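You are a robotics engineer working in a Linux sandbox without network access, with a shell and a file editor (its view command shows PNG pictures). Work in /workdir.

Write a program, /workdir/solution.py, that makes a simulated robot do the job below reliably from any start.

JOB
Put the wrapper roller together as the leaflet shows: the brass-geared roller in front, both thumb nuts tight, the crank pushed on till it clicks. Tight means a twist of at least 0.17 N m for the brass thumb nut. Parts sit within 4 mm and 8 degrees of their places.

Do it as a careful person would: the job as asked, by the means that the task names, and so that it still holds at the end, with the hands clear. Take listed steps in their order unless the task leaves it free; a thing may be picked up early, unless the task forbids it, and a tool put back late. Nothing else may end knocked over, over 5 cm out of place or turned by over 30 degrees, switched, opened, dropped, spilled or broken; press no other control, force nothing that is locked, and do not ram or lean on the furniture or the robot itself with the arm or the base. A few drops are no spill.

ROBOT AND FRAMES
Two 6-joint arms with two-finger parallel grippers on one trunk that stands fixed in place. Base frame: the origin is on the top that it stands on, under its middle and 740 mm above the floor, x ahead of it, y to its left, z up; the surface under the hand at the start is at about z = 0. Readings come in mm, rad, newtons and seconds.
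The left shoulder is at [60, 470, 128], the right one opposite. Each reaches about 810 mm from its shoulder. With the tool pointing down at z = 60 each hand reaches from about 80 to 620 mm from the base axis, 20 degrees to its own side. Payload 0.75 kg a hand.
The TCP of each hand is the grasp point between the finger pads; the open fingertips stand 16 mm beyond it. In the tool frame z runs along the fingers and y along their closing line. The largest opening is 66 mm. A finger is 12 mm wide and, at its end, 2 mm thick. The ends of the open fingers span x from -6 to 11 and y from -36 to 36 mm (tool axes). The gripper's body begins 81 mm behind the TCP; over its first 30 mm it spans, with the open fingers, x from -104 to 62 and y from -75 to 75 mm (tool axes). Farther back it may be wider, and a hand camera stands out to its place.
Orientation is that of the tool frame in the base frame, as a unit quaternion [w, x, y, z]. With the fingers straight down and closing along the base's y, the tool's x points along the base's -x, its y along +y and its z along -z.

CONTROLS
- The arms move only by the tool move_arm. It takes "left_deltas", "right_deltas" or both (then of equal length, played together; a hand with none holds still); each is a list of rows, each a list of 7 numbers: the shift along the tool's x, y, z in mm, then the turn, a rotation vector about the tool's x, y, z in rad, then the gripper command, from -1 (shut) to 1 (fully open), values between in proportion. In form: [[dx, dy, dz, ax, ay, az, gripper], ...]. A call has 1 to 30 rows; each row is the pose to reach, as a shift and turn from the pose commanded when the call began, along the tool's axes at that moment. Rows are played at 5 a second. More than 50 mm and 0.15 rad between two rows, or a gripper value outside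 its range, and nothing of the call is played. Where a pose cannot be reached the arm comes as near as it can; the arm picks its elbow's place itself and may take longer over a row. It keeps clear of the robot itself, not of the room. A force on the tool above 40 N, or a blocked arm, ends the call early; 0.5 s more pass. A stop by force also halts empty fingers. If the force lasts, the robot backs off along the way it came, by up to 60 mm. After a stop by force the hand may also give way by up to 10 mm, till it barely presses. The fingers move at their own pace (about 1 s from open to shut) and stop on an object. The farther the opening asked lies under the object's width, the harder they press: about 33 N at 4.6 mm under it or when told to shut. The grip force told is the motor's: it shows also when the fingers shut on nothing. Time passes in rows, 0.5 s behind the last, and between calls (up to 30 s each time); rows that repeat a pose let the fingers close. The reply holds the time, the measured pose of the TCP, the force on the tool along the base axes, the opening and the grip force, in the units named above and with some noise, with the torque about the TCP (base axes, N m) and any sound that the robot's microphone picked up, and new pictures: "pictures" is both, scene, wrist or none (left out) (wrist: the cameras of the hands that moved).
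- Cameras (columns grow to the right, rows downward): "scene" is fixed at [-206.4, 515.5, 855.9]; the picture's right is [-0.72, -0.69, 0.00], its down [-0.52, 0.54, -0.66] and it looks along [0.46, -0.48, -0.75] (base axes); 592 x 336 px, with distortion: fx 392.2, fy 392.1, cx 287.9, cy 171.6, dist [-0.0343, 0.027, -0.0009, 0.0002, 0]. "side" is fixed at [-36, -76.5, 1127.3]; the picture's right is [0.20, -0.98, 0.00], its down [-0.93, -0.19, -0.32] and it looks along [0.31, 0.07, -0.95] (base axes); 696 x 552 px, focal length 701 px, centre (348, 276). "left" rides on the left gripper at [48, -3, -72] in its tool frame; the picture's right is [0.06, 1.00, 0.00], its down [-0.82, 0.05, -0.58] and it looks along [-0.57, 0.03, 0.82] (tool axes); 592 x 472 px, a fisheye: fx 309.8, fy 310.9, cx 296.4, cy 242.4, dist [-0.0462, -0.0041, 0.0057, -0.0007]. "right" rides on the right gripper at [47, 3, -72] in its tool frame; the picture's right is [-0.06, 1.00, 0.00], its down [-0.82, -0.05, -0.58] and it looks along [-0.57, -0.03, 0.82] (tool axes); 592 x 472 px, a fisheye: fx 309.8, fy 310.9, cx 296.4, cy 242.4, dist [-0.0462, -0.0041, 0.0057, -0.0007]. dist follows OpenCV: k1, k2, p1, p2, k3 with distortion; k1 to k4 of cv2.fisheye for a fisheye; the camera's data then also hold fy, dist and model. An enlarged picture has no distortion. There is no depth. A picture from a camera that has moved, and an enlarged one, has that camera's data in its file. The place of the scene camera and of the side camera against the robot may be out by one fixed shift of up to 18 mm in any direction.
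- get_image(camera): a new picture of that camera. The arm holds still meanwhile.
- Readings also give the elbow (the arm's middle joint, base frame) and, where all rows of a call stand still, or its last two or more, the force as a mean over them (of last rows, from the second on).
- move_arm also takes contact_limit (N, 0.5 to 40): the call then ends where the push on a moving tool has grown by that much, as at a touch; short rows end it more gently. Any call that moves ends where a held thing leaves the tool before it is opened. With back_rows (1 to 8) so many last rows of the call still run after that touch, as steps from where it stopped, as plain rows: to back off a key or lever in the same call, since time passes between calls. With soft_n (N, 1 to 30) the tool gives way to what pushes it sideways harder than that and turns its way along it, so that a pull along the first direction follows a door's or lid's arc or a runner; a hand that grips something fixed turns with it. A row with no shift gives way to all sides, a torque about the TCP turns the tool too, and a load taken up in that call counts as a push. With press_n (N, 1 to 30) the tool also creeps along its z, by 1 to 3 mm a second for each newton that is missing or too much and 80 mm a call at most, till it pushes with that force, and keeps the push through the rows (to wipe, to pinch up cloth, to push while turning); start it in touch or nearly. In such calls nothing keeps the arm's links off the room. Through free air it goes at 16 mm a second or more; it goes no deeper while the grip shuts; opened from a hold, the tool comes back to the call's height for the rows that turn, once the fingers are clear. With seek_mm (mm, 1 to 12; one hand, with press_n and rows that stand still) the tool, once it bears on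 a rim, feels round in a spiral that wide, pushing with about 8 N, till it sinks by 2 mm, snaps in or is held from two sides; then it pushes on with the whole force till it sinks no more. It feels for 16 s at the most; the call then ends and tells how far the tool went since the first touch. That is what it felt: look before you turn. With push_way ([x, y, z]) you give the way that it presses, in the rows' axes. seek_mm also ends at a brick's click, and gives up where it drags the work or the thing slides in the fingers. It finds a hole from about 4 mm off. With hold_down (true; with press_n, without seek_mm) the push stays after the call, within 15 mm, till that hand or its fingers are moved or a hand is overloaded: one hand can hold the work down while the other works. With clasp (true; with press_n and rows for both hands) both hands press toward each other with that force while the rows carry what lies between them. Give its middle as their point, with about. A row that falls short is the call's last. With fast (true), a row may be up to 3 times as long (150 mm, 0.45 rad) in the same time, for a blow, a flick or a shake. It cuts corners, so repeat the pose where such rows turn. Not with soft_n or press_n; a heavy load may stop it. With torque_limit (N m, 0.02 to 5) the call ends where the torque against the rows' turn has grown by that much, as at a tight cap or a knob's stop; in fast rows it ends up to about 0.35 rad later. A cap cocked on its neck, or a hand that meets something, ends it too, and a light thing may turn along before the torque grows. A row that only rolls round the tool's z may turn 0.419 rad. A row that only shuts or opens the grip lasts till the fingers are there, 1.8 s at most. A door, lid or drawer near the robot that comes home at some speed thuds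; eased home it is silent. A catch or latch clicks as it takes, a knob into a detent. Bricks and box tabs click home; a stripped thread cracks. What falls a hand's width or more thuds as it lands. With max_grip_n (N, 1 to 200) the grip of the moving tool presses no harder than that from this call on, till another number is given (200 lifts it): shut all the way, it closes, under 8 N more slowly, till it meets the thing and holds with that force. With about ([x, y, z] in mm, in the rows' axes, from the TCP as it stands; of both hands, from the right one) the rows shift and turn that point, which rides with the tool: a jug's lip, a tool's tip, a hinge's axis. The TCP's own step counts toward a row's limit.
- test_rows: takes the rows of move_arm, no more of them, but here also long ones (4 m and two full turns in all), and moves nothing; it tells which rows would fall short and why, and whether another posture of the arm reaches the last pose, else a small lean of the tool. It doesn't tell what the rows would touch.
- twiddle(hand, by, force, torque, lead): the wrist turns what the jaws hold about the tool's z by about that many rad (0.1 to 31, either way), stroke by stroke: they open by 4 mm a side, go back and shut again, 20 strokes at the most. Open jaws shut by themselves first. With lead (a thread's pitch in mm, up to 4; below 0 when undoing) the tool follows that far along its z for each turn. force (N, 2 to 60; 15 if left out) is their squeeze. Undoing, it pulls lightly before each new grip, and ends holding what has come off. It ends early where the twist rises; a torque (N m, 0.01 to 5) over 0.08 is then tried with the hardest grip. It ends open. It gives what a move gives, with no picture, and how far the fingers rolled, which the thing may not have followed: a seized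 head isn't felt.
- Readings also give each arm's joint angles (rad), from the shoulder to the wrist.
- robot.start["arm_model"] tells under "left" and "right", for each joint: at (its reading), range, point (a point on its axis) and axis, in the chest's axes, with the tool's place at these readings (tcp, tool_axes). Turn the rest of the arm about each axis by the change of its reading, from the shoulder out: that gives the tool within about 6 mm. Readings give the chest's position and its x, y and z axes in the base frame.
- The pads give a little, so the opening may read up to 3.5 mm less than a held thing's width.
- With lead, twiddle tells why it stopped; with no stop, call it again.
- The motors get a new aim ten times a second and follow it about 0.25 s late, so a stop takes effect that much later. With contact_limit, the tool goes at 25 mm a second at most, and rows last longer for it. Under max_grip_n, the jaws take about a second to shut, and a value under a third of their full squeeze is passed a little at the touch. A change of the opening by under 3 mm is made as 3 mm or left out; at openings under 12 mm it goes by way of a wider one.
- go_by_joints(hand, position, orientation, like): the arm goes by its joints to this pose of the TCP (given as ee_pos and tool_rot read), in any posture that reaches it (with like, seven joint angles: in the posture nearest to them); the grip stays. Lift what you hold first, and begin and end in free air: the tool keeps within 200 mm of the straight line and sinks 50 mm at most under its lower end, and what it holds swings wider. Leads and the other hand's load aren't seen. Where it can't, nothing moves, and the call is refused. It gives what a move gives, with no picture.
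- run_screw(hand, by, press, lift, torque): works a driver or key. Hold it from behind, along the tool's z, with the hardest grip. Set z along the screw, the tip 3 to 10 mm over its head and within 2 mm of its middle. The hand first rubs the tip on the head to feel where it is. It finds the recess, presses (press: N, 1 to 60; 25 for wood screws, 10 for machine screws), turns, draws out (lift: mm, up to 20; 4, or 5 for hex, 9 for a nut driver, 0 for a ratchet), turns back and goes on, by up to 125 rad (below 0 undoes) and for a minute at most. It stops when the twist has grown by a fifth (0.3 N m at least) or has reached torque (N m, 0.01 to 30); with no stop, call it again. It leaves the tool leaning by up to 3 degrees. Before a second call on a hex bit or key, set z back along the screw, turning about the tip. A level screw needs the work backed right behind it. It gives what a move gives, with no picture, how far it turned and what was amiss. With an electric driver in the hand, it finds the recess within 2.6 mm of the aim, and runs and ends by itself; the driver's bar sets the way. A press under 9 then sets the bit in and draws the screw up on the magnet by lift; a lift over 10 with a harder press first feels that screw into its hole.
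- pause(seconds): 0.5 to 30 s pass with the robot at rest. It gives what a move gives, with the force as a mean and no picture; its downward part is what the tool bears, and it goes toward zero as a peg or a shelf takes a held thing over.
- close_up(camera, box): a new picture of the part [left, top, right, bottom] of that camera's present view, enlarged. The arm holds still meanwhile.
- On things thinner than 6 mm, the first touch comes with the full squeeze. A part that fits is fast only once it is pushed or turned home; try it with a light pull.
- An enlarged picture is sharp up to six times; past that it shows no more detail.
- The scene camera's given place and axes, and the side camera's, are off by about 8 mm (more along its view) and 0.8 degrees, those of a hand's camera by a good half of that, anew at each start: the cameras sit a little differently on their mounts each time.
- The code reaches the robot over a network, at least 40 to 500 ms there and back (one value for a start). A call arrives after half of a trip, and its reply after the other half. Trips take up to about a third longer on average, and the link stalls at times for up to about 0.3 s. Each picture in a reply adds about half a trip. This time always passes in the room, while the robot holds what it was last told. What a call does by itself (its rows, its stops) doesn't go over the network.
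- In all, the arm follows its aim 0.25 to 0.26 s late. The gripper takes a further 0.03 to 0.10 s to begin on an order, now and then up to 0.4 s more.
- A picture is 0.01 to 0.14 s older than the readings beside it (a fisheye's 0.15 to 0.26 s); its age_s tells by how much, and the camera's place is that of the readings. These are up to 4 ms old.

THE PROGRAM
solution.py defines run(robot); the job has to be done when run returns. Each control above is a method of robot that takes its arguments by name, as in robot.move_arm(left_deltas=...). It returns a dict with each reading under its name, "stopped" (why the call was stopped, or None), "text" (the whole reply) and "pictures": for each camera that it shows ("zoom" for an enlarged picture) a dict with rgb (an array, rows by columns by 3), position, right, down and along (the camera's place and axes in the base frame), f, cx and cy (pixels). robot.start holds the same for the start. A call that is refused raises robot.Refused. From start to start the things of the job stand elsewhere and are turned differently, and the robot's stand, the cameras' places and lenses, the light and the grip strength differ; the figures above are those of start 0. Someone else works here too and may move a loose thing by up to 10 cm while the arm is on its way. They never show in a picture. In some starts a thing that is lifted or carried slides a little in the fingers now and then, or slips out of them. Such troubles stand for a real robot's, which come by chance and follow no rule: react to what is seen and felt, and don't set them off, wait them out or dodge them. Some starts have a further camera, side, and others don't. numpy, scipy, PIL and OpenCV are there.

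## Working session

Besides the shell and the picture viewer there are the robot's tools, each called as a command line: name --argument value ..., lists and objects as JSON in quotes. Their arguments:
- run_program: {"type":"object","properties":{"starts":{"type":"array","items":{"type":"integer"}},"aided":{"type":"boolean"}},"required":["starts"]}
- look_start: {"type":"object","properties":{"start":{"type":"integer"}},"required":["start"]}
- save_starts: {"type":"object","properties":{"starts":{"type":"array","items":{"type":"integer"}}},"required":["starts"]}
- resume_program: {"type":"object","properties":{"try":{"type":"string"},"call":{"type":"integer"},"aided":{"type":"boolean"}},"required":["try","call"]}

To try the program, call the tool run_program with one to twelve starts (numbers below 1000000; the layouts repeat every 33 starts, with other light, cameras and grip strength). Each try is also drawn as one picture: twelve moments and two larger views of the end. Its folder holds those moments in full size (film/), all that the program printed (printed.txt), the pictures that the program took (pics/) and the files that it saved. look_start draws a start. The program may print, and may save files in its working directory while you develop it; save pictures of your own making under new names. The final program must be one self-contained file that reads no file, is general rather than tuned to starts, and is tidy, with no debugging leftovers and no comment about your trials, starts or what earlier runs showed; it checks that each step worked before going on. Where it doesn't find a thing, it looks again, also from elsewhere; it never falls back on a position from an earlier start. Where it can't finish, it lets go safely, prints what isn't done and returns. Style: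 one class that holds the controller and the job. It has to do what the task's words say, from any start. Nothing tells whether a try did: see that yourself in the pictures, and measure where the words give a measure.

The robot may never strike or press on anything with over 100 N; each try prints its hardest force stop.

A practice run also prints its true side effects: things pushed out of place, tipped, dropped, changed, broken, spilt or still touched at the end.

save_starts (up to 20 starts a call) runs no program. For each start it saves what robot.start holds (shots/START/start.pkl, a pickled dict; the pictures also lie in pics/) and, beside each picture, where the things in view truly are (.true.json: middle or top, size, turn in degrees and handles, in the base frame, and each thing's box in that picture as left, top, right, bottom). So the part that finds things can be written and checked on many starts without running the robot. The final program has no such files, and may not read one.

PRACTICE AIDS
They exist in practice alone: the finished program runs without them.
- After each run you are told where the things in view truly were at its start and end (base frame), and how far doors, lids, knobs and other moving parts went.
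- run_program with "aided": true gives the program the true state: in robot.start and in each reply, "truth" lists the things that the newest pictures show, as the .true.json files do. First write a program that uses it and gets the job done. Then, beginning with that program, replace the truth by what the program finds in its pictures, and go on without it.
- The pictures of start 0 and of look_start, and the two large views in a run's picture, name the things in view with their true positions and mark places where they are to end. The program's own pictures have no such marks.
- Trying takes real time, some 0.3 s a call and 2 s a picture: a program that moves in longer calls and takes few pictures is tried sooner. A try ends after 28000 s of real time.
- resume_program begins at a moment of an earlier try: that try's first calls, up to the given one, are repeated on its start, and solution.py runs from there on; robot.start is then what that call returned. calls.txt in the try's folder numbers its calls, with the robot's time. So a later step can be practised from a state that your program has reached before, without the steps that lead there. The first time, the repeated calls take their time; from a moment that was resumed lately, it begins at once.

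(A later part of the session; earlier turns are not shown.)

```bash
cd /workdir && cat src/a_geometry.py src/b_parts.py
```

```text
import functools
import itertools
from types import SimpleNamespace

import cv2
import numpy as np
from scipy.linalg import block_diag
from scipy.optimize import linprog
from scipy.spatial import ConvexHull
from scipy.spatial.transform import Rotation

# ---------------------------------------------------------------- poses (4 x 4, mm and rad)

X, Y, Z = np.eye(3)
DEG = np.pi / 180


def unit(v):
    v = np.asarray(v, float)
    return v / (np.linalg.norm(v, axis=-1, keepdims=True) + 1e-12)


def turn(vector):
    return cv2.Rodrigues(np.asarray(vector, float))[0]


def turn_of(matrix):
    return Rotation.from_matrix(matrix).as_rotvec()


def pose(place=(0, 0, 0), axes=np.eye(3)):
    m = np.eye(4)
    m[:3, :3], m[:3, 3] = axes, place
    return m


def inverse(m):
    return pose(-m[:3, :3].T @ m[:3, 3], m[:3, :3].T)


def apply(m, points):
    return np.asarray(points, float) @ m[:3, :3].T + m[:3, 3]


def moved(m, shift):
    return pose(m[:3, 3] + shift, m[:3, :3])


def step(twist):
    return pose(twist[:3], turn(twist[3:]))


def twist_of(m):
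    return np.r_[m[:3, 3], turn_of(m[:3, :3])]


def adjoint(m):
    axes = m[:3, :3]
    return np.block([[axes, np.cross(m[:3, 3], axes.T).T], [np.zeros((3, 3)), axes]])


def spread(mm, degrees):
    """Covariance of a pose from its standard deviations along and about its own axes."""
    return np.diag(np.r_[np.ones(3) * mm, np.ones(3) * degrees * DEG] ** 2)


# ---------------------------------------------------------------- shapes: unions of convex solids

def box(xs, ys, zs):
    return np.array(list(itertools.product(xs, ys, zs)), float)


def prism(profile, ys):
    """A convex (x, z) profile drawn out along y."""
    return np.array([(x, y, z) for x, z in profile for y in ys], float)


def ring(axis, at, radius, centre=(0, 0, 0), sides=32):
    angle = np.arange(sides) * 2 * np.pi / sides
    points = np.c_[np.full(sides, at), radius * np.cos(angle), radius * np.sin(angle)]
    return np.roll(points, axis, axis=1) + centre


def barrel(axis, profile, centre=(0, 0, 0), sides=32):
    """A convex solid of revolution from (place along the axis, radius) pairs."""
    return np.vstack([ring(axis, at, radius, centre, sides) for at, radius in profile])


def rounded(x, y, radius, z):
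    """Corners of a level rectangle with rounded corners."""
    angle = np.concatenate([np.linspace(k, k + 1, 5) for k in range(4)]) * np.pi / 2
    centres = np.repeat([(1, 1), (-1, 1), (-1, -1), (1, -1)], 5, axis=0) * (x - radius, y - radius)
    return np.c_[centres + radius * np.c_[np.cos(angle), np.sin(angle)], np.full(20, z)]


def depth_in(form, points):
    """How deep each point lies in the shape; below zero outside."""
    heights = points @ form.planes[:, :3].T + form.planes[:, 3]
    return -np.maximum.reduceat(heights, form.starts, axis=1).min(axis=1)


def shape(solids, marks=(), colour=None, pitch=1.5):
    """Planes for hiding and collision, and points along the visible edges for fitting.

    marks are (closed loop, face normal) pairs for the rims of holes."""
    planes, edges, corners = [], [], []
    for points in solids:
        hull, first = ConvexHull(points), sum(map(len, corners))
        normals = hull.equations[:, :3]
        planes.append(np.unique(hull.equations.round(5), axis=0))
        corners.append(points)
        for face, k in np.ndindex(hull.neighbors.shape):
            other = hull.neighbors[face, k]
            if other > face and normals[face] @ normals[other] < 0.9999:
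                edges.append((*(np.delete(hull.simplices[face], k) + first), normals[face], normals[other]))
    solid_corners = np.vstack(corners)
    for loop, normal in marks:
        first = sum(map(len, corners))
        corners.append(loop)
        edges += [(first + k, first + (k + 1) % len(loop), normal, normal) for k in range(len(loop))]
    form = SimpleNamespace(planes=np.vstack(planes), starts=np.cumsum([0] + [len(p) for p in planes[:-1]]),
                           corners=solid_corners, low=solid_corners.min(axis=0), high=solid_corners.max(axis=0),
                           solids=solids, colour=colour, vertices=np.vstack(corners))
    tail, head, one, two = (np.array(column) for column in zip(*edges))
    span = form.vertices[head] - form.vertices[tail]
    length = np.linalg.norm(span, axis=1)
    count = np.maximum(1, np.round(length / pitch)).astype(int)
    edge = np.repeat(np.arange(len(count)), count)
    share = np.concatenate([(np.arange(n) + 0.5) / n for n in count])
    points = form.vertices[tail[edge]] + span[edge] * share[:, None]
    one, two = one[edge].astype(float), two[edge].astype(float)
    cosine = np.sum(one * two, axis=1, keepdims=True)
    into_one, into_two = unit(one * cosine - two), unit(two * cosine - one)
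    hidden_one = depth_in(form, points + 0.3 * into_one + 0.05 * one) > 0
    hidden_two = depth_in(form, points + 0.3 * into_two + 0.05 * two) > 0
    bare = np.where(hidden_one[:, None], two, one)
    beyond = points - 0.3 * np.where(hidden_one[:, None], into_two, into_one)
    joint = hidden_one | hidden_two
    crease = depth_in(form, beyond + 0.1 * bare) > 0
    keep = ~joint | (crease & ~(hidden_one & hidden_two))
    form.smooth = ((cosine[:, 0] > 0.93) & (cosine[:, 0] < 0.99999))[keep]
    form.worth = np.where(form.smooth & (length[edge] > 100)[keep], 0.25, 1)
    form.one = np.where(joint[:, None], bare, one)[keep]
    form.two = np.where(joint[:, None], bare, two)[keep]
    form.points, form.along, form.length = points[keep], unit(span)[edge][keep], (length / count)[edge][keep]
    form.rank = np.arange(keep.sum()) * 0.618034 % 1
    form.probes = np.vstack([solid_corners, form.points[form.rank * 4 < form.length]])
    form.centre, form.radius = (form.low + form.high) / 2, np.linalg.norm(form.high - form.low) / 2
    form.link = (tail[edge][keep], head[edge][keep], share[keep])  # DEV
    return form


def first_hit(form, origin, rays):
    """Distance along each unit ray to where it enters the shape; infinite for a miss."""
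    with np.errstate(divide='ignore', invalid='ignore'):
        a, b = (form.low - origin) / rays, (form.high - origin) / rays
        near = np.minimum(a, b).max(axis=1) < np.maximum(a, b).min(axis=1)
        slope = (rays[near] @ form.planes[:, :3].T).astype(np.float32)
        reach = (-(form.planes[:, :3] @ origin + form.planes[:, 3] + 0.04)).astype(np.float32) / slope
    enter = np.maximum.reduceat(np.where(slope < 0, reach, -np.inf), form.starts, axis=1)
    leave = np.minimum.reduceat(np.where(slope >= 0, reach, np.inf), form.starts, axis=1)
    distance = np.full(len(rays), np.inf)
    distance[near] = np.where((enter < leave) & (enter > 0), enter, np.inf).min(axis=1, initial=np.inf)
    return distance



def clearance(bodies, others, enough=20.0):
    """The least gap between two lists of (shape, pose) pairs, counted up to enough; below zero where they overlap."""
    least = enough
    if not others:
        return least
    places = np.array([there for _, there in others])
    lows, highs = np.array([other.low for other, _ in others]), np.array([other.high for other, _ in others])
    for form, place in bodies:
        centres = np.einsum('ni,nij->nj', apply(place, form.centre) - places[:, :3, 3], places[:, :3, :3])
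        gaps = np.linalg.norm(centres - np.clip(centres, lows, highs), axis=1) - form.radius
        for k in np.flatnonzero(gaps < least):
            other, seen = others[k][0], inverse(places[k]) @ place
            for source, solid, shift in ((form, other, seen), (other, form, inverse(seen))):
                points = apply(shift, source.probes)
                points = points[np.all((points > solid.low - least) & (points < solid.high + least), axis=1)]
                if len(points):
                    least = min(least, -depth_in(solid, points).max())
            if least < 0:
                return least
    return least


def lowest(form, place):
    return apply(place, form.corners)[:, 2].min()


# ---------------------------------------------------------------- the frame, the board and the hand (mm)

BOARD_TOP, FRAME_FLOOR, CHEEK_TOP, STUD_TOP = 8.0, 20.0, 123.0, 146.0
STUD_Y, THREAD, ROLLER_X, ROLLER_Z, BAR_X = 90.0, 5.9, 15.6, 98.0, 38.1
FINGER_TIP, PAD_X, WIDEST = 16.0, 3.5, 66.0
BOTH = (1, -1)


def frame_solids():
    solids = [box((-65, 65), (-110, 138), (10, FRAME_FLOOR)), box((-49, 49), (129, 134.3), (FRAME_FLOOR, 35.7))]
    for s in BOTH:
        ys = (s * 78.1, s * 102.1)
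        solids.append(prism([(-60, FRAME_FLOOR), (60, FRAME_FLOOR), (52.1, 90), (-52.1, 90)], ys))
        for a, b in ((-52.1, -42.7), (-33.5, -21.1), (-10.2, 10.2), (21.1, 33.5), (42.7, 52.1)):
            solids.append(prism([(a, 90), (b, 90), (b, CHEEK_TOP - 3.3), (b - 1.8, CHEEK_TOP), (a + 1.8, CHEEK_TOP),
                                 (a, CHEEK_TOP - 3.3)], ys))
        solids += [box((t * 10.2, t * 21.1), ys, (90, 93)) for t in BOTH]
        solids.append(box((s * 52, s * 56.5), (-50, 50), (FRAME_FLOOR, 24.5)))
        solids.append(box((s * 43.2, s * 47.8), (102.1, 130), (FRAME_FLOOR, 32.3)))
    return solids


def holder_solids():
    """The pairs of low posts on the board that keep bars and rollers."""
    rows = [(x, -290, 70, 5, 22) for x in (55, 100)] + [(x, 285, 50, 16, 18) for x in (5, 75)]
    return [box((x + s * near, x + s * (near + 6)), (y + t * apart - 6, y + t * apart + 6), (BOARD_TOP, top))
            for x, y, apart, near, top in rows for s in BOTH for t in BOTH]


def finger_solids(side):
    """The tapering end of a finger, then the rest of it."""
    neck = box((-19.5, 19), (5.05, 24.8), (-36,))
    solids = [np.vstack([box((-1.4, 8.6), (0.05, 1.8), (FINGER_TIP,)), neck]),
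              barrel(1, [(5, 13), (27.5, 13)], (16, 0, -47), 12),
              np.vstack([neck, box((-28, 20), (6.5, 28.5), (-60,)), box((-20, 20), (7.5, 28.5), (-80,))])]
    return [solid * (1, side, 1) for solid in solids]


def finger_place(side, gap):
    return pose((0, side * gap / 2, 0))


FRAME = shape(frame_solids(), colour='red')
STUDS = shape([barrel(2, [(CHEEK_TOP, 3), (STUD_TOP, 3)], (0, s * STUD_Y, 0), 20) for s in BOTH])
BOARD = shape([box((-185, 125), (-420, 420), (0, BOARD_TOP))], colour='green', pitch=3)
HOLDERS = shape(holder_solids(), pitch=4)
LEAFLET = shape([prism([(123, 0), (330, 0), (240, 270), (205, 270)], (-230, 290))], pitch=15)
FINGER_ENDS = {side: shape(finger_solids(side)[:1], colour='dark', pitch=0.7) for side in BOTH}
FINGER_ROOTS = {side: shape(finger_solids(side)[1:], pitch=4) for side in BOTH}
RAIL = shape([box((-20, 20), (-75, 75), (-108, -79))], pitch=8)
PALM = shape([*RAIL.solids, box((40, 64), (-25, 25), (-95, -70)),
              box((0, 62), (-25, 25), (-115, -85)), prism([(0, -146), (-106, -146), (-106, -82), (-85, -84), (-55, -90), (0, -90)], (-24, 24)),
              box((-35, 35), (-35, 35), (-225, -100))], pitch=8)


def hand_bodies(tool, gap):
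    fingers = [(forms[side], tool @ finger_place(side, gap)) for forms in (FINGER_ENDS, FINGER_ROOTS) for side in BOTH]
    return fingers + [(PALM, tool)]


# ---------------------------------------------------------------- the parts, each in the axes it has when assembled

HALF_TURNS = [pose(axes=turn(axis * np.pi)) for axis in (0 * Z, Z, X, Y)]


def grasps(point, closing, toward, depth, width, leans, cost=0.0):
    """Tool poses on a part: the fingertips go depth beyond point, leaning by so many degrees about the closing line."""
    found = []
    for lean, side in itertools.product(leans, BOTH):
        z, y = turn(unit(closing) * lean * DEG) @ unit(toward), side * unit(closing)
        x = np.cross(y, z)
        tip = point + unit(toward) * (depth - 5 * abs(np.sin(lean * DEG)))
        found.append(SimpleNamespace(tool=pose(tip - FINGER_TIP * z - PAD_X * x, np.c_[x, y, z]), width=width,
                                     cost=cost + abs(lean) / 40))
    return found


def fan(most, stride=15):
    return np.arange(-most, most + 1, stride)


def turns_about(axis, degrees):
    return [pose(axes=turn(axis * angle * DEG)) for angle in degrees]


def kind(name, form, holds, seats, alike, tumbles, route, slack, **particulars):
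    """A sort of part.

    alike are the turns that leave it as it was, tumbles are those by which it may come to rest, on its feet.
    It comes to a seat by way of the offsets in route, within slack mm of them, turned by one of turns and then by
    poise, and may be let go up to drop mm short of it. spin is the axis of a round one, tints are the colours of its
    solids, and twins are the turns after which it looks the same from above."""
    holds = [SimpleNamespace(tool=flip @ hold.tool, width=hold.width, cost=hold.cost) for hold in holds for flip in alike]
    rests = [pose(axes=turn(np.asarray(tumble) * DEG)) for tumble in tumbles]
    usual = dict(feet=form.probes, turns=alike, poise=pose(), drop=0, spin=None, tints=[form.colour] * len(form.solids),
                 twins=[pose()])
    return SimpleNamespace(name=name, form=form, bulk=shape([form.corners], pitch=3), holds=holds, alike=alike,
                           rests=[moved(rest, -Z * lowest(form, rest)) for rest in rests], seats=[pose(seat) for seat in seats],
                           route=np.array(route, float), slack=slack, **{**usual, **particulars})


def pan_kind():
    form = shape([np.vstack([rounded(49.5, 75.5, 7, 19.3), rounded(48.5, 74.5, 7, 0)])])
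    holds = [hold for y in (0, 15, -15, 30, -30) for hold in grasps((49, y, 20), X, -Z, 14, 2, fan(30, 10), abs(y) / 30)]
    return kind('pan', form, holds, [(0, 0, FRAME_FLOOR + 0.7)], HALF_TURNS[:2], [0 * X], [112 * Z, 12 * Z], 1.3, drop=6,
                tints=['pale'])


def bar_kind():
    form = shape([box((-4, 4), (-102, 102), (-15, 15))], colour='pale')
    holds = [hold for y in (0, 20, -20, 40, -40) for hold in grasps((0, y, 15), X, -Z, 19, 8, fan(45), abs(y) / 60)]
    holds += [hold for y in (0, 25, -25, 55, -55, 90, -90) for hold in grasps((4, y, 0), Z, -X, 6.5, 30, fan(30), 1 + abs(y) / 40)]
    return kind('bar', form, holds, [(BAR_X, -1.2, 105), (-BAR_X, -1.2, 105)], HALF_TURNS, [0 * X, 90 * Y], [40 * Z], 1.0,
                drop=15)


def roller_kind(name, end, x, gear_colour):
    form = shape([barrel(1, [(-75.5, 14), (-74.5, 15), (74.5, 15), (75.5, 14)]), barrel(1, [(end, 5), (-75.5, 5)], sides=24),
                  barrel(1, [(75.5, 5), (106, 5)], sides=24), barrel(1, [(106, 16), (115, 16)])])
    holds = [hold for y in (5, 20, -10) for hold in grasps((0, y, 0), X, -Z, 5.5, 30, fan(40, 10), abs(y - 5) / 30)]
    return kind(name, form, holds, [(x, 0, ROLLER_Z)], HALF_TURNS[:1], [0 * X], [40 * Z], 1.2, drop=27,
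                turns=turns_about(Y, fan(30)), spin=Y, tints=['pale', None, None, gear_colour],
                feet=barrel(1, [(-75, 16.7), (75, 16.7)]))


def block_kind():
    legs = [prism([(s * 10.9, 19.2), (s * 20.5, 19.2), (s * 20.5, 1.5), (s * 18.5, 0), (s * 12.9, 0), (s * 10.9, 1.5)],
                  (-10, 10)) for s in BOTH]
    form = shape([box((-46, 46), (-10, 10), (19.2, 29))] + legs, [(ring(2, 29, 3.7, sides=16), Z)], 'blue')
    holds = [hold for x in (0, 15, -15) for hold in grasps((x, 0, 29), Y, -Z, 9, 20, fan(30), abs(x) / 60)]
    holds += [hold for x in (34, -34) for hold in grasps((x, 10, 24.1), Z, -Y, 13, 10, fan(45), 1)]
    return kind('block', form, holds, [(0, s * STUD_Y, CHEEK_TOP - 18.6) for s in BOTH], HALF_TURNS[:2],
                [0 * X, 90 * X, 180 * X], [31 * Z], 0.7, drop=12)


def nut_kind():
    form = shape([barrel(2, [(5, 11.6), (18, 11.6)]), barrel(2, [(0, 7.6), (5, 7.6)])],
                 [(ring(2, 18, 3.1, sides=16), Z)], pitch=1)
    holds = [SimpleNamespace(tool=pose(11 * Z, turn(X * np.pi) @ turn(Y * lean * DEG)) @ pose(-9 * Z), width=23, cost=abs(lean) / 5)
             for lean in (0, 3, -3, 6, -6)]
    return kind('nut', form, holds, [(0, s * STUD_Y, CHEEK_TOP + 10.2 + THREAD) for s in BOTH],
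                turns_about(Z, range(0, 360, 30)), [0 * X, 90 * X, 180 * X], [14 * Z], 0.6, drop=3, spin=Z,
                tints=['yellow', 'yellow'])


def guard_kind():
    form = shape([box((-42, 42), (10, 12), (0, 100)), box((-40, 40), (-12, 10), (98, 100))]
                 + [box((s * 40, s * 42), (-12, 10), (0, 100)) for s in BOTH], colour='pale')
    holds = [hold for x in (38, -38) for hold in grasps((x, 0, 100), Y, -Z, 10, 24, fan(45))]
    holds += [hold for s in BOTH for hold in grasps((s * 41, -12, 50), X, Y, 16, 2, fan(60), 2)]
    return kind('guard', form, holds, [(0, 115.5, FRAME_FLOOR)], HALF_TURNS[:1], [0 * X, -90 * X, 90 * X],
                [(0, 18, 40), (0, 0.3, 23)], 0.9, drop=12, poise=pose(axes=turn(-3.5 * DEG * X)), twins=HALF_TURNS[:2])


def hopper_kind():
    solids = []
    for s in BOTH:
        solids += [box((-47, 47), (s * 73.3, s * 76.5), (8.6, 44)), box((s * 44, s * 47), (-73, 73), (0, 10)),
                   prism([(s * 14.3, 8.6), (s * 17.8, 8.6), (s * 47, 42.4), (s * 43.2, 42.4)], (-73.3, 73.3))]
    slope = unit((29, 0, 33.8))
    holds = [hold for y in (0, 20, -20)
             for hold in grasps((45.1, y, 42.4), np.cross(slope, Y), -slope, 20, 3, fan(45), abs(y) / 40)]
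    return kind('hopper', shape(solids, colour='yellow'), holds, [(0, 0, 111.4)], HALF_TURNS[:2], [0 * X, 180 * Y],
                [48 * Z, 18 * Z], 1.2)


def crank_kind():
    form = shape([barrel(1, [(-27, 11), (0, 11)]), box((-6.5, 6.5), (-26.7, -22.5), (-61.5, -8)),
                  barrel(1, [(-85, 9), (-84, 10), (-27.7, 10), (-26.7, 9)], (0, 0, -57))])
    holds = [hold for s in BOTH for hold in grasps((0, -13, 0), Z, s * X, 7, 22, fan(45))]
    return kind('crank', form, holds, [(-ROLLER_X, -104, ROLLER_Z)], HALF_TURNS[:1], [-90 * Y, 90 * Y], [-26 * Y], 0.7,
                turns=turns_about(Y, fan(90)), tints=['pale', None, 'dark'])


PAN, BAR, BLOCK, NUT, GUARD, HOPPER, CRANK = (make() for make in (pan_kind, bar_kind, block_kind, nut_kind, guard_kind,
                                                                  hopper_kind, crank_kind))
IDLER, DRIVE = roller_kind('idler', -101.5, ROLLER_X, 'dark'), roller_kind('drive roller', -123.5, -ROLLER_X, 'yellow')
STAND = kind('frame', FRAME, [], [], HALF_TURNS[:1], [0 * X], [], 0)
LEAFLET_ORDER = (PAN, BAR, IDLER, DRIVE, BLOCK, NUT, GUARD, HOPPER, CRANK)
SEARCH_ORDER = (HOPPER, BLOCK, DRIVE, IDLER, NUT, CRANK, PAN, GUARD, BAR)
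```

```bash
cd /workdir && cat src/d_arm.py src/e_control.py | head -330
```

```text
# ---------------------------------------------------------------- the arms

HANDS = ('left', 'right')
SIGN = {'left': -1, 'right': 1}
SHOULDER = {'left': np.array([60, 470, 128.0]), 'right': np.array([60, -470, 128.0])}
UPPER_ARM, CRANK_ANGLE, FOREARM, WRIST = 305.9, 0.196, 300.0, 199.7
JOINT_LOW = np.array([-2.8, -1.7, 0.45, -2.5, 0.3, -2.95])
JOINT_HIGH = np.array([2.8, 1.15, 3.0, 2.5, 2.1, 2.95])


def forward(hand, q):
    """The tool's pose at these joint angles, and a point on each joint's axis and its direction."""
    s = SIGN[hand]
    swing = turn(Z * s * q[0])
    fore = swing @ turn(Y * (q[1] + q[2]))
    rolled = fore @ turn(Z * s * q[3])
    axes = rolled @ turn(Y * q[4]) @ turn(Z * s * q[5])
    elbow = SHOULDER[hand] + swing @ turn(Y * (q[1] + CRANK_ANGLE)) @ Z * UPPER_ARM
    wrist = elbow + fore[:, 2] * FOREARM
    points = np.array([SHOULDER[hand], SHOULDER[hand], elbow, wrist, wrist, wrist])
    lines = np.array([s * Z, swing[:, 1], swing[:, 1], s * fore[:, 2], rolled[:, 1], s * axes[:, 2]])
    return pose(wrist + axes[:, 2] * WRIST, axes), points, lines


def joints_for(hand, tool):
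    """Joint angles for a tool pose, elbow up and wrist unflipped; None unless they are well inside their limits."""
    s = SIGN[hand]
    x, y, z = tool[:3, 3] - tool[:3, 2] * WRIST - SHOULDER[hand]
    cosine = (x * x + y * y + z * z - UPPER_ARM ** 2 - FOREARM ** 2) / (2 * UPPER_ARM * FOREARM)
    if abs(cosine) >= 1:
        return None
    heading, bend = np.arctan2(y, x), np.arccos(cosine)
    lean = np.arctan2(np.hypot(x, y), z) - np.arctan2(FOREARM * np.sin(bend), UPPER_ARM + FOREARM * cosine)
    rest = (turn(Z * heading) @ turn(Y * (lean + bend))).T @ tool[:3, :3]
    q = np.array([s * heading, lean - CRANK_ANGLE, bend + CRANK_ANGLE, s * np.arctan2(rest[1, 2], rest[0, 2]),
                  np.arccos(np.clip(rest[2, 2], -1, 1)), s * np.arctan2(rest[2, 1], -rest[2, 0])])
    return q if np.all((q > JOINT_LOW) & (q < JOINT_HIGH)) else None


def jacobian(hand, q):
    """Twist of the tool, in its own axes, for a turn of each joint."""
    tool, points, lines = forward(hand, q)
    return np.c_[np.cross(lines, tool[:3, 3] - points) @ tool[:3, :3], lines @ tool[:3, :3]].T


def pointing(heading, lean=0.0, roll=0.0):
    """Tool axes: fingers down, leaning by lean towards heading, the camera behind them unless rolled (degrees)."""
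    return turn(Z * heading * DEG) @ turn(Y * (180 - lean) * DEG) @ turn(Z * roll * DEG)




def along_z(start, way):
    way = unit(way)
    side = unit(np.cross(way, (0.6, 0.8, 0.0123)))
    return pose(start, np.c_[side, np.cross(way, side), way])


UPPER_LINK = shape([barrel(2, [(40, 50), (UPPER_ARM + 35, 50)], sides=8)], pitch=12)
FORE_LINK = shape([barrel(2, [(-30, 36), (FOREARM, 36)], sides=8)], pitch=12)
ARM_FOOT = shape([barrel(2, [(0, 112), (22, 112)], sides=8), barrel(2, [(22, 80), (175, 80)], sides=8)], pitch=12)
POLE = shape([barrel(2, [(0, 62), (25, 62)], sides=8), box((-30, 30), (-30, 30), (25, 900))], pitch=12)
FIXTURES = [(POLE, pose())] + [(ARM_FOOT, pose(SHOULDER[hand] * (1, 1, 0))) for hand in HANDS]


def link_bodies(hand, q):
    shoulder, _, elbow, wrist = forward(hand, q)[1][:4]
    return [(UPPER_LINK, along_z(shoulder, elbow - shoulder)), (FORE_LINK, along_z(elbow, wrist - elbow))]


# How the true tool pose differs from the readings: offsets of the six joints, of the tool, of the arm's foot,
# and a rest that holds only near the present posture.
JOINTS, TOOL, FOOT, LOCAL = (slice(k, k + 6) for k in range(0, 24, 6))
LOCAL_DOUBT = spread(0.6, 0.18)
FIRST_DOUBT = block_diag(np.diag((np.array([1.2, 1, 1.2, 3.5, 1.8, 3]) * DEG) ** 2), spread(0.6, 0.25),
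                         spread((12, 12, 3), (0.5, 0.5, 2)), LOCAL_DOUBT)

# Per joint, in rad: half the band in which friction holds it, how far it sags, and the run-up that takes up the band.
SLACK = np.array([4.5, 14, 6, 5, 5, 5]) / 1000
FIRST_SAG = np.array([0, -18, -8, 0, 0, 0]) / 1000
SAG_LIMITS = np.array([[-10, -50, -45, -14, -25, -14], [10, 5, 15, 14, 15, 14]]) / 1000
RUN_UP = np.array([5, 8, 10, 8, 10, 8]) / 1000


def foot_shift(arm):
    return pose(SHOULDER[arm.hand]) @ step(arm.error[FOOT]) @ pose(-SHOULDER[arm.hand])


def true_tool(arm, q):
    """Where the tool is thought to be when the joints read q."""
    return foot_shift(arm) @ forward(arm.hand, q + arm.error[JOINTS])[0] @ step(arm.error[TOOL] + arm.error[LOCAL])


def readings_for(arm, tool):
    """What the joints read when the tool truly is at this pose; None out of reach."""
    q = joints_for(arm.hand, inverse(foot_shift(arm)) @ tool @ inverse(step(arm.error[TOOL] + arm.error[LOCAL])))
    return None if q is None else q - arm.error[JOINTS]


def error_slopes(arm, q):
    """Twist of the true tool, in its own axes, for each of the arm's errors."""
    foot = adjoint(inverse(true_tool(arm, q)) @ pose(SHOULDER[arm.hand]))
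    return np.hstack([jacobian(arm.hand, q + arm.error[JOINTS]), np.eye(6), foot, np.eye(6)])


# ---------------------------------------------------------------- the controller and the job

FRAME_DOUBT, FRAME_CREEP = spread((1.5, 1.5, 0.1), (0.04, 0.04, 0.6)), spread((0.15, 0.15, 0.01), (0.01, 0.01, 0.05))
SURVEY = [((370, 120), -55), ((210, 110), -80), ((470, 330), -20), ((240, 330), -45)]
TABLE, MIDDLE = ((20, -600), (680, 600)), ((200, -250), (600, 250))
SPOTS = [(x, y) for x in (-135, -165, -105, -240) for y in (0, 50, -50, 100, -100)]
BACK, LIFT, PATIENCE = 30.0, 30.0, 8
SEAT_DOUBT = spread((1.5, 1.5, 0.5), (0.4, 0.4, 1))
FEELING = np.array([(0, 0), (1.3, 0), (0, 1.3), (-1.3, 0), (0, -1.3)])
WOUND_BACK, STROKE, SNUG, PROOFS = 2.75, 5.2, 0.13, (0.26, 0.24, 0.22, 0.2)
HOLD_DOUBT = spread((3, 1, 3), (1.2, 6, 1.5))
SLIDES = [np.zeros(6)] + [s * np.array(slide) for slide in ((0, 0, 0, 0, 0.2, 0), (0, 0, 7, 0, 0, 0), (7, 0, 0, 0, 0, 0),
                                                            (0, 0, 0, 0.2, 0, 0), (0, 0, 0, 0, 0.45, 0)) for s in BOTH]


def strain(q):
    """A cost for postures that are stretched out or near a joint's limit."""
    return 12 * max(0, 0.9 - q[2]) ** 2 + 3 * np.maximum(0, 0.15 - np.minimum(q - JOINT_LOW, JOINT_HIGH - q)).sum()


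def flat(place):
    """The nearest pose that is level on the table."""
    return pose(place[:3, 3] * (1, 1, 0), turn(Z * np.arctan2(place[1, 0], place[0, 0])))


def apart(one, other, lever=40.0):
    """How far two poses differ, in mm; a turn counts by what it moves at the end of lever."""
    twist = twist_of(inverse(one) @ other)
    return np.hypot(np.linalg.norm(twist[:3]), lever * np.linalg.norm(twist[3:]))


def aimed(axes, target, distance):
    """The tool pose with these axes at which the camera has a point well in view, so far away."""
    return pose(target - axes @ (distance * unit((-0.36, 0, 0.93)) + (48, 0, -72)), axes)


def seated(sort, seat, place):
    """Whether a part at this place is well within what counts as that seat."""
    miss = inverse(seat) @ place
    angle = np.linalg.norm(turn_of(miss[:3, :3])) if sort.spin is None else np.arccos(min(1, sort.spin @ miss[:3, :3] @ sort.spin))
    return np.linalg.norm(apply(miss, sort.form.centre) - sort.form.centre) < 3.4 and angle < 6 * DEG


def between(one, other, share):
    return one @ step(twist_of(inverse(one) @ other) * share)


class WrapperRollerJob:
    """Puts the wrapper roller together. A step that goes wrong raises RuntimeError and is tried anew."""

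    def __init__(self, robot):
        self.robot, self.things = robot, []
        self.board = self.frame = self.last_place = None
        self.arms = [SimpleNamespace(hand=hand, error=np.zeros(24), doubt=FIRST_DOUBT.copy(), sag=FIRST_SAG,
                                     q=None, opening=WIDEST, held=None, hold=None, mount=None, way_out=[]) for hand in HANDS]
        self.note(robot.start)

    # ------------------------------------------------------------ readings

    def note(self, reply):
        """Takes over the readings of a reply; what is known of an arm's local error fades as it moves."""
        self.reply = reply
        for arm in self.arms:
            w, x, y, z = reply[arm.hand + '_tool_rot']
            arm.read = pose(reply[arm.hand + '_ee_pos'], Rotation.from_quat([x, y, z, w]).as_matrix())
            arm.joints, arm.gap = list(reply[arm.hand + '_joint angles']), reply[arm.hand + '_finger_gap']
            q = np.delete(arm.joints, 2)
            slope, miss = jacobian(arm.hand, q)[:3], twist_of(inverse(forward(arm.hand, q)[0]) @ arm.read)[:3]
            q = q + np.linalg.solve(slope.T @ slope + 3e4 * np.eye(6), slope.T @ miss)
            if arm.q is not None:
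                self.fade(arm, np.linalg.norm(q - arm.q))
            arm.q = q
        return reply

    @staticmethod
    def fade(arm, amount):
        keep = np.ones(24)
        keep[LOCAL] = np.exp(-amount)
        arm.error, arm.doubt = arm.error * keep, arm.doubt * np.outer(keep, keep)
        arm.doubt[LOCAL, LOCAL] += (1 - np.exp(-2 * amount)) * LOCAL_DOUBT

    @staticmethod
    def tool(arm):
        return true_tool(arm, arm.q)

    def other(self, arm):
        return self.arms[arm is self.arms[0]]

    # ------------------------------------------------------------ moving

    def synchronise(self, arm):
        """Makes the arm's command known by sending it to where it is; only in free air."""
        x, y, z, w = Rotation.from_matrix(arm.read[:3, :3]).as_quat()
        self.halted(arm)
        try:
            self.note(self.robot.go_by_joints(hand=arm.hand, position=arm.aim[:3, 3].tolist(),
                                              orientation=[float(v) for v in (w, x, y, z)], like=arm.joints))
        except self.robot.Refused:
            pass

    @staticmethod
    def halted(arm):
        """After a stop the command is where the arm stands."""
        arm.aim, arm.command, arm.goal, arm.ways = arm.read, arm.q, arm.q, np.zeros(6)

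    def play(self, arm, commands, pace=1.0, **options):
        """Sends the arm's command through these joint angles; False if the move was stopped."""
        poses, last = [], arm.command
        for q in commands:
            count = int(np.abs(q - last).max() / (0.12 * pace)) + 1
            while True:
                rows = [forward(arm.hand, last + (q - last) * k / count)[0] for k in range(count + 1)]
                steps = np.array([twist_of(inverse(a) @ b) for a, b in zip(rows, rows[1:])]).reshape(-1, 2, 3)
                if np.all(np.linalg.norm(steps, axis=2) < np.array([40, 0.125]) * pace):
                    break
                count += 1
            poses += rows[1:]
            last = q
        while poses:
            rows, poses = poses[:22], poses[22:]
            deltas = [[*twist_of(inverse(arm.aim) @ row).tolist(), float(2 * arm.opening / WIDEST - 1)] for row in rows]
            reply = self.note(self.robot.move_arm(**{arm.hand + '_deltas': deltas}, pictures='none', **options))
            if reply['stopped']:
                self.log('stopped', arm.hand, reply['stopped'])  # DEV
                self.halted(arm)
                return False
            arm.aim = rows[-1]
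        arm.command = last
        return True

    def follow(self, arm, path, pace=1.0, learn=0.0):
        """Takes the joint readings through path; each command leads its joint by its sag and its slack in friction."""
        commands = []
        for goal in path:
            before, arm.ways = arm.ways, np.sign(goal - arm.goal) * (np.abs(goal - arm.goal) > 0.001)
            if np.any(arm.ways * before < np.abs(arm.ways)):
                commands.append(arm.goal + arm.sag + (0.2 * before + 0.8 * arm.ways) * SLACK)
            commands.append(goal + arm.sag + arm.ways * SLACK)
            arm.goal = goal
        if not self.play(arm, commands, pace):
            raise RuntimeError(f'the {arm.hand} arm was stopped: {self.reply["stopped"]}')
        self.trace(arm, learn)  # DEV
        arm.sag = np.clip(arm.sag + learn * (arm.goal - arm.q), *SAG_LIMITS)

    def reach(self, arm, tool):
        q = readings_for(arm, tool)
        if q is None:
            raise RuntimeError(f'a pose is out of reach of the {arm.hand} arm')
        return q

    def line(self, arm, tool, pace=0.6, learn=0.0):
        """A straight move of the true tool."""
        start = true_tool(arm, arm.goal)
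        count = int(apart(start, tool, 100) / 20) + 1
        self.follow(arm, [self.reach(arm, between(start, tool, (k + 1) / count)) for k in range(count)], pace, learn)

    def settle(self, arm, tool, way, within=0.8, points=((0, 0, 0),), tries=7):
        """Comes to a pose with every joint turning as it will on the way on, till points of the tool are so near
        their lines along that way. Tells how far off they stay."""
        q = self.reach(arm, tool)
        onward = np.linalg.solve(jacobian(arm.hand, q + arm.error[JOINTS]), np.r_[way @ tool[:3, :3], 0, 0, 0])
        ways = np.where(onward > -0.0001, 1, -1)
        for attempt in range(tries):
            self.follow(arm, [q - ways * RUN_UP, q], learn=0.8 if attempt == 0 else 0.5)
            miss = apply(self.tool(arm), points) - apply(tool, points)
            off = np.linalg.norm(miss - 0.65 * np.outer(miss @ way, way), axis=1).max()
            if off <= within:
                break
        return off

    def relax(self, arm):
        """Takes the strain off an arm: its command goes to the middle of the band in which friction holds it."""
        arm.goal, arm.ways = arm.q, np.zeros(6)
        self.play(arm, [arm.q + arm.sag])

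    def roll(self, arm, angle, stride=0.4, **options):
        """Turns the hand about its own axis; True if the torque against it stopped the turn."""
        count = int(abs(angle) / stride) + 1
        rows = [[0, 0, 0, 0, 0, angle * (k + 1) / count, float(2 * arm.opening / WIDEST - 1)] for k in range(count)]
        stopped = self.note(self.robot.move_arm(**{arm.hand + '_deltas': rows}, pictures='none', **options))['stopped']
        self.log('    roll', angle, apply(inverse(self.frame.pose), self.tool(arm)[:3, 3]), arm.q[5], arm.gap, -np.dot(self.reply[arm.hand + '_ft_torque'], arm.read[:3, 2]), (stopped or '')[:60])  # DEV
        if stopped:
            self.halted(arm)
            self.relax(arm)
        else:
            change = np.eye(6)[5] * SIGN[arm.hand] * angle
            arm.aim, arm.command, arm.goal = arm.aim @ pose(axes=turn(Z * angle)), arm.command + change, arm.goal + change
        return 'torque' in (stopped or '')

    def set_fingers(self, arm, opening):
        arm.opening = float(np.clip(opening, 0, WIDEST))
        self.play(arm, [arm.command])

    # ------------------------------------------------------------ keeping clear

    def bodies(self, arm, tool, gap=None, held=True):
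        """The hand at a pose, with what it holds."""
        carried = [(arm.held.form, tool @ arm.hold)] if held and arm.held else []
        return hand_bodies(tool, max(arm.gap, arm.opening) if gap is None else gap) + carried

    def obstacles(self, without=()):
        known = list(FIXTURES)
        if self.frame:
            known += [(FRAME, self.frame.pose), (STUDS, self.frame.pose)]
            known += [(form, self.board.pose) for form in (BOARD, HOLDERS, LEAFLET)]
        skip = [id(thing) for thing in (*without, *(arm.held for arm in self.arms))]
        return known + [(thing.form, thing.pose) for thing in self.things if id(thing) not in skip]

    def room_for(self, arm, q, obstacles):
        """The least gap between an arm at these readings and its surroundings."""
        bodies = self.bodies(arm, true_tool(arm, q))
        own_foot = FIXTURES[1 + HANDS.index(arm.hand)]
        links = link_bodies(arm.hand, q + arm.error[JOINTS])
        return min(clearance(bodies, obstacles), min(lowest(*body) for body in bodies),
                   clearance(links, [body for body in obstacles if body is not own_foot]))

    def raised(self, arm, q, height):
        """Readings with the tool so much higher, and nearer to the shoulder where the reach asks for it."""
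        tool = true_tool(arm, q)
        inward = unit((SHOULDER[arm.hand] - tool[:3, 3]) * (1, 1, 0))
        options = (readings_for(arm, moved(tool, Z * height + inward * shift)) for shift in (0, 25, 50, 90, 140))
        return next((option for option in options if option is not None), q)

    def travel(self, arm, goal, margin=12.0):
        """Goes to these readings by the joints, over whatever is in the way."""
```

```bash
cd /workdir && cat src/d_arm.py src/e_control.py | tail -n +331; cat src/f_plan.py
```

```text
        partner = self.other(arm)
        obstacles = self.obstacles() + self.bodies(partner, self.tool(partner)) + link_bodies(partner.hand, partner.q)
        ends = self.room_for(arm, arm.q, obstacles), self.room_for(arm, goal, obstacles)
        best, best_path = -np.inf, None
        heights = sorted(itertools.product((0, 40, 90, 160, 240), repeat=2), key=lambda pair: (max(pair), sum(pair)))
        for first, second, by_home in [(*pair, home) for home in (False, True) for pair in heights]:
            path = [self.raised(arm, arm.q, first)] * bool(first) + [self.home(arm)] * by_home
            path += [self.raised(arm, goal, second)] * bool(second) + [goal]
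            samples = np.vstack([np.linspace(a, b, int(np.abs(b - a).max() / 0.035) + 2)[1:]
                                 for a, b in zip([arm.q] + path, path)])
            worst = np.inf
            for k in np.argsort(np.arange(len(samples)) * 0.618034 % 1):
                needed = min(margin, ends[0] - 1 + 2 * k, ends[1] - 1 + 2 * (len(samples) - 1 - k))
                worst = min(worst, self.room_for(arm, samples[k], obstacles) - needed)
                if worst < min(best, 0):
                    break
            if worst > best:
                best, best_path = worst, path
            if best >= 0:
                break
        if best < 4 - margin:
            raise RuntimeError(f'no free way for the {arm.hand} arm')
        self.follow(arm, best_path, 0.7 if arm.held else 1.0, learn=0.5)

    @staticmethod
    def home(arm):
        return joints_for(arm.hand, pose((290, -SIGN[arm.hand] * 450, 270), pointing(0)))

    def park(self, arm):
        if np.abs(arm.q - self.home(arm)).max() > 0.1:
            self.travel(arm, self.home(arm))

    # ------------------------------------------------------------ looking

    def look(self, *arms):
        """Pictures from these hands, taken once the arms have come to rest."""
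        self.note(self.robot.pause(seconds=0.5))
        for arm in arms:
            picture, partner = self.robot.get_image(camera=arm.hand)['pictures'][arm.hand], self.other(arm)
            if arm.mount is None:
                arm.mount = inverse(arm.read) @ camera_in(picture)
            carrier = SimpleNamespace(pose=self.tool(arm), arm=arm, q=arm.q, gap=arm.gap)
            blinds = hand_bodies(self.tool(partner), partner.gap) + link_bodies(partner.hand, partner.q)
            blinds = [(form, inverse(carrier.pose) @ place) for form, place in blinds]
            arm.view = make_view(picture, carrier, arm.mount, hand_bodies(pose(), arm.gap)[:4] + [(RAIL, pose())] + blinds)
            self.keep(arm.view)  # DEV
        return [arm.view for arm in arms]

    def calibrate_camera(self, arm, views):
        """Finds where the camera truly sits on the hand, from the fingers in its pictures."""
        camera, fingers, copies = SimpleNamespace(pose=arm.mount), [], []
        for view in views:
            places = {side: finger_place(side, view.carrier.gap) for side in BOTH}
            shows = [SimpleNamespace(form=FINGER_ENDS[side], pose=places[side]) for side in BOTH]
            roots = [(FINGER_ROOTS[side], inverse(arm.mount) @ places[side]) for side in BOTH]
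            copies.append(SimpleNamespace(**{**vars(view), 'carrier': camera, 'mount': pose(), 'blinds': roots, 'shows': shows}))
            fingers += shows
        fit(copies, fingers, [belief(camera, arm.mount, spread((2.3, 2.3, 5), 0.4))], reaches=(40, 25, 12, 6, 3), spacing=4)
        self.log('mount', arm.hand, twist_of(inverse(arm.mount) @ camera.pose), [f.support for f in fingers])  # DEV
        if np.mean([finger.support for finger in fingers]) < 0.5:
            return False
        arm.mount = camera.pose
        for view in views:
            view.mount = arm.mount
        return True

    @staticmethod
    def carrier_belief(view):
        arm, q = view.carrier.arm, view.carrier.q
        slopes = error_slopes(arm, q)
        return belief(view.carrier, true_tool(arm, q), slopes @ arm.doubt @ slopes.T)

    def study(self, views, things=(), beliefs=(), reaches=(12, 5, 3), learn=True):
        """Fits pictures to the frame, the board and these things, and corrects the arms' errors by them."""
        before, known = self.frame.pose, [self.carrier_belief(view) for view in views]
        screens = [thing for thing in self.things if not any(thing is one for one in things)]
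        screens.append(SimpleNamespace(form=STUDS, pose=self.frame.pose))
        standing = belief(self.frame, before, self.frame.covariance + FRAME_CREEP)
        fit(views, [self.frame, self.board, *things], [*known, standing, *beliefs], reaches, screens)
        self.snap(views, things, [prior.mean for prior in known])  # DEV
        self.frame.pose = flat(self.frame.pose) if self.frame.support > 0.5 else before
        if learn and (self.frame.support > 0.5 or self.frame.count < 40):
            for prior in known:
                carrier, arm = prior.holder, prior.holder.arm
                gain = arm.doubt @ error_slopes(arm, carrier.q).T @ prior.weight
                arm.error = arm.error + gain @ twist_of(inverse(prior.mean) @ carrier.pose)
                arm.doubt = arm.doubt + gain @ (carrier.covariance - np.linalg.inv(prior.weight)) @ gain.T
        for thing in self.things:
            if thing.seat is not None:
                thing.pose = self.frame.pose @ thing.seat

    def find_frame(self, view):
        """Where a picture shows the frame, and where the hand then is as seen from the frame; None if it doesn't show."""
        known, found = self.carrier_belief(view), []
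        for _, place in matches(search_area([view], None, *MIDDLE), STAND)[:4]:
            frame, view.carrier.pose = SimpleNamespace(form=FRAME, pose=place), known.mean
            fit([view], [frame], [known, belief(frame, place, spread((15, 15, 0.1), (0.04, 0.04, 6)))], (20, 10, 5, 3))
            found.append((frame.support, flat(frame.pose), inverse(frame.pose) @ view.carrier.pose))
            self.log('  frame', frame.support, frame.count, frame.pose)  # DEV
        best = max(found, key=lambda one: one[0], default=(0,))
        return best[1:] if best[0] > 0.7 else None

    def set_gauge(self, views, sightings):
        """Fixes the frame and the board in the robot's axes, from one picture of each hand."""
        place = flat(between(sightings[0][0], sightings[1][0], 0.5))
        self.frame = SimpleNamespace(form=FRAME, pose=place)
        self.board = SimpleNamespace(form=BOARD, pose=place)
        for view, (_, hand) in zip(views, sightings):
            view.carrier.pose = place @ hand
        beliefs = [belief(self.frame, place, FRAME_DOUBT), belief(self.board, place, spread((5, 5, 0.1), (0.04, 0.04, 1)))]
        fit(views, [self.frame, self.board], beliefs + [self.carrier_belief(view) for view in views])
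        self.frame.pose, self.board.pose = flat(self.frame.pose), flat(self.board.pose)
        self.study(views, reaches=(3,))

    def centre_gauge(self):
        """Shifts all that is known so that the shoulders, as the pictures have placed them, are where they belong."""
        left, right = (apply(foot_shift(arm), SHOULDER[arm.hand]) for arm in self.arms)
        middle = flat(pose((left + right) / 2, np.c_[np.cross(unit(left - right), Z), unit(left - right), Z]))
        shift = pose(SHOULDER['left'] * X) @ inverse(middle)
        self.frame.pose, self.board.pose = shift @ self.frame.pose, shift @ self.board.pose
        for arm in self.arms:
            arm.error[FOOT] = twist_of(pose(-SHOULDER[arm.hand]) @ shift @ foot_shift(arm) @ pose(SHOULDER[arm.hand]))

    def fixed_screens(self):
        return [self.frame, SimpleNamespace(form=LEAFLET, pose=self.board.pose)]

    def search(self, area, sort, count):
        """Up to count parts of a sort that the area's pictures show and that aren't known yet."""
        found, screens = [], [self.frame, *self.things]
        occupied = [(thing.sort.bulk, thing.pose) for thing in self.things] + [(STAND.bulk, self.frame.pose), *FIXTURES]
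        free = (match for match in matches(area, sort) if not overlaps(sort.bulk, match[1], occupied))
        for (score, place), twin in itertools.product(itertools.islice(free, 3 + 2 * count), sort.twins):
            thing = SimpleNamespace(sort=sort, form=sort.form, pose=place @ twin, seat=None, tight=False)
            views = sorted(area.views, key=lambda view: -len(visible_edges(view, thing, screens, 4).index))[:4]
            for reaches in ((8, 5), (5, 3)):
                self.refit(views, thing, *resting(sort, thing.pose, self.board), reaches=reaches, spacing=3)
            edges = (0.7 * thing.support + 0.3 * thing.detail) * thing.count / (thing.count + 8)
            thing.merit = edges * np.sqrt(score * tint_share(views, thing, screens))
            self.log('  candidate', sort.name, score, thing.support, thing.detail, thing.count, thing.merit, thing.pose)  # DEV
            found.append(thing)
        taken = []
        for thing in sorted(found, key=lambda one: -one.merit):
            if thing.merit > 0.36 and not overlaps(sort.bulk, thing.pose, occupied):
                taken.append(thing)
                occupied.append((sort.bulk, thing.pose))
        return taken[:count]

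    def viewpoint(self, arm, target, heading, distance=340.0):
        """Readings at which the camera looks steeply down at a point on the table; None out of reach."""
        for lean, turned in itertools.product((-15, 0, 12), (0, 40, -40)):
            q = readings_for(arm, aimed(pointing(heading + turned, lean), (*target[:2], 0), distance))
            if q is not None:
                return q
        return None

    def overlook(self, arm, target, heading):
        """A picture of the table round a point; None if that is out of reach."""
        q = self.viewpoint(arm, target, heading)
        if q is None:
            return None
        self.park(self.other(arm))
        arm.opening = WIDEST
        self.travel(arm, q)
        return self.look(arm)[0]

    def survey(self, turned=0):
        """Pictures of the whole table from both hands, those of the middle first."""
        views = {arm.hand: [self.overlook(arm, (x, -SIGN[arm.hand] * y), -SIGN[arm.hand] * (heading + turned))
                            for (x, y), heading in SURVEY] for arm in self.arms}
        return [view for pair in zip(*views.values()) for view in pair if view]

    def get_bearings(self):
        """Places the cameras on the hands, and the frame and the board among the arms."""
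        views = self.survey()
        for arm in self.arms:
            if not self.calibrate_camera(arm, [view for view in views if view.carrier.arm is arm]):
                raise RuntimeError(f'the {arm.hand} camera does not show its fingers')
        sightings = [self.find_frame(view) for view in views[:2]]
        if None in sightings:
            raise RuntimeError('the frame was not found')
        self.set_gauge(views[:2], sightings)
        for view in views[2:]:
            view.carrier.pose = self.carrier_belief(view).mean
            self.study([view], reaches=(25, 12, 5, 3))
        self.centre_gauge()
        for view in views:
            view.carrier.pose = self.carrier_belief(view).mean
            self.study([view], reaches=(5, 3), learn=False)
        self.take_stock(views, TABLE)

    def take_stock(self, views, bounds):
        """Searches the pictures for all parts that aren't known."""
        area = search_area(views, self.board, *bounds, self.fixed_screens())
        for sort in SEARCH_ORDER:
            missing = len(sort.seats) - sum(thing.sort is sort for thing in self.things)
            self.things += self.search(area, sort, missing) if missing else []

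    # ------------------------------------------------------------ choosing a hand, a hold and a way

    def access(self, arm, hold, place, route, obstacles, play):
        """The cost of having a part in this hold at place, coming or going by route, and the opening to use there.

        play lists by how much the fingers might open, the best first."""
        tool = place @ hold.tool
        stops = [tool @ pose(-Z * BACK * share) for share in (0, 0.4, 1)] + [moved(tool, shift) for shift in route]
        postures = [readings_for(arm, stop) for stop in stops]
        if any(q is None for q in postures):
            return np.inf, None
        cost = max(strain(q) for q in postures)
        own_foot = FIXTURES[1 + HANDS.index(arm.hand)]
        if clearance(link_bodies(arm.hand, postures[0]), [body for body in obstacles if body is not own_foot]) < 10:
            return np.inf, None
        best = np.inf, None
        for rank, extra in enumerate(play):
            opening, room = min(hold.width + extra, WIDEST), 5.0
            for k, stop in enumerate(stops):
                bodies = hand_bodies(stop, opening if k < 3 else hold.width)
                room = min(clearance(bodies, obstacles, room), *(lowest(*body) for body in bodies))
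                if room < -2:
                    break
            else:
                cramped = (5 - room) ** 2 / 12 + 5 * max(0, 0.4 - room)
                best = min(best, (cost + 0.4 * rank + cramped, opening), key=lambda one: one[0])
                if room > 3:
                    break
        return best

    def seat_targets(self, sort):
        """The free seats of a sort, in every way round that the part can sit there."""
        taken = [thing.seat[:3, 3] for thing in self.things if thing.seat is not None]
        route = sort.route @ self.frame.pose[:3, :3].T
        return [SimpleNamespace(seat=seat @ flip, place=self.frame.pose @ seat @ flip @ sort.poise, route=route,
                                drop=sort.drop, cost=rank / 2, leads_on=lambda: True)
                for rank, seat in enumerate(sort.seats) for flip in sort.turns
                if all(np.linalg.norm(seat[:3, 3] - other) > 12 for other in taken)]

    def delivery(self, arm, hold, targets, obstacles, limit=np.inf):
        """The cheapest way to leave a part held so at one of the targets; None if none is cheaper than limit."""
        best = None
        for target in targets:
            way = -unit(target.route[-1])
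            for drop in range(0, target.drop + 1, 3):
                if target.cost + drop / 12 >= limit:
                    break
                cost, opening = self.access(arm, hold, moved(target.place, -way * drop), target.route + way * drop,
                                            obstacles, (14, 8, 5))
                if cost + target.cost + drop / 12 < limit and target.leads_on():
                    limit = cost + target.cost + drop / 12
                    best = SimpleNamespace(target=target, drop=drop, opening=opening, cost=limit)
        return best

    def spot_targets(self, thing, obstacles):
        """Free places before the frame, or beside where it lay, from which a hand could take a part on to a seat."""
        def can_take(place, options):
            return any(self.access(arm, hold, place, [LIFT * Z], obstacles, (24, 16))[0] < 3 for _, arm, hold in options)

        sort, seats = thing.sort, self.seat_targets(thing.sort)
        onward = [(arm, hold, self.delivery(arm, hold, seats, obstacles)) for arm in self.arms for hold in sort.holds]
        onward = [(arm, hold, hold.cost + leave.cost) for arm, hold, leave in onward if leave]
        others = [body for body in obstacles if body[0] is not BOARD]
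        targets = []
        places = [self.board.pose @ pose((x, y, 0), turn(Z * yaw * DEG)) @ rest
                  for (x, y), rest, yaw in itertools.product(SPOTS, sort.rests, range(0, 360, 30))]
        places += [resting(sort, moved(thing.origin, 35 * way), self.board)[0][0] for way in (X, -X, Y, -Y)]
        for place in places:
            under = ground(self.board, apply(place, sort.form.corners))
            place = moved(place, Z * (under.max() - lowest(sort.form, place)))
            room = clearance([(sort.bulk, place)], others, 30)
            if under.min() < under.max() or room < 10:
                continue
            options = []
            for arm, hold, cost in onward:
                tool = place @ hold.tool
                q = readings_for(arm, tool @ pose(-Z * BACK)) if tool[2, 2] < -0.5 else None
                options += [] if q is None else [(cost + strain(q), arm, hold)]
            if options:
                options.sort(key=lambda option: option[0])
                leads_on = functools.cache(functools.partial(can_take, place, options[:3]))
                targets.append(SimpleNamespace(seat=None, place=place, route=np.array([20 * Z]), drop=0,
                                               cost=options[0][0] + (30 - room) / 10, leads_on=leads_on))
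        return sorted(targets, key=lambda target: target.cost)

    def choose(self, thing, targets, obstacles):
        """The best hand and hold for taking a part to one of the targets; None if there is none."""
        best, limit = None, np.inf
        for hold, arm in itertools.product(sorted(thing.sort.holds, key=lambda one: one.cost), self.arms):
            if hold.cost >= limit:
                break
            cost, opening = self.access(arm, hold, thing.pose, [LIFT * Z], obstacles, (24, 16, 10))
            leave = self.delivery(arm, hold, targets, obstacles, limit - hold.cost - cost) if opening else None
            if leave:
                limit = hold.cost + cost + leave.cost
                best = SimpleNamespace(arm=arm, hold=hold, opening=opening, leave=leave, cost=limit)
        return best

    def plan(self, thing, choose, may_mount=True):
        """What choose makes of a part's seats, or, if that is too awkward, of the places from which it can go on."""
        obstacles = self.obstacles([thing])
        direct = choose(self.seat_targets(thing.sort), obstacles) if may_mount else None
        if direct and direct.cost < 10:
            return direct
        options = [option for option in (direct, choose(self.spot_targets(thing, obstacles), obstacles)) if option]
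        return min(options, key=lambda option: option.cost - 2 * (option is direct), default=None)
```

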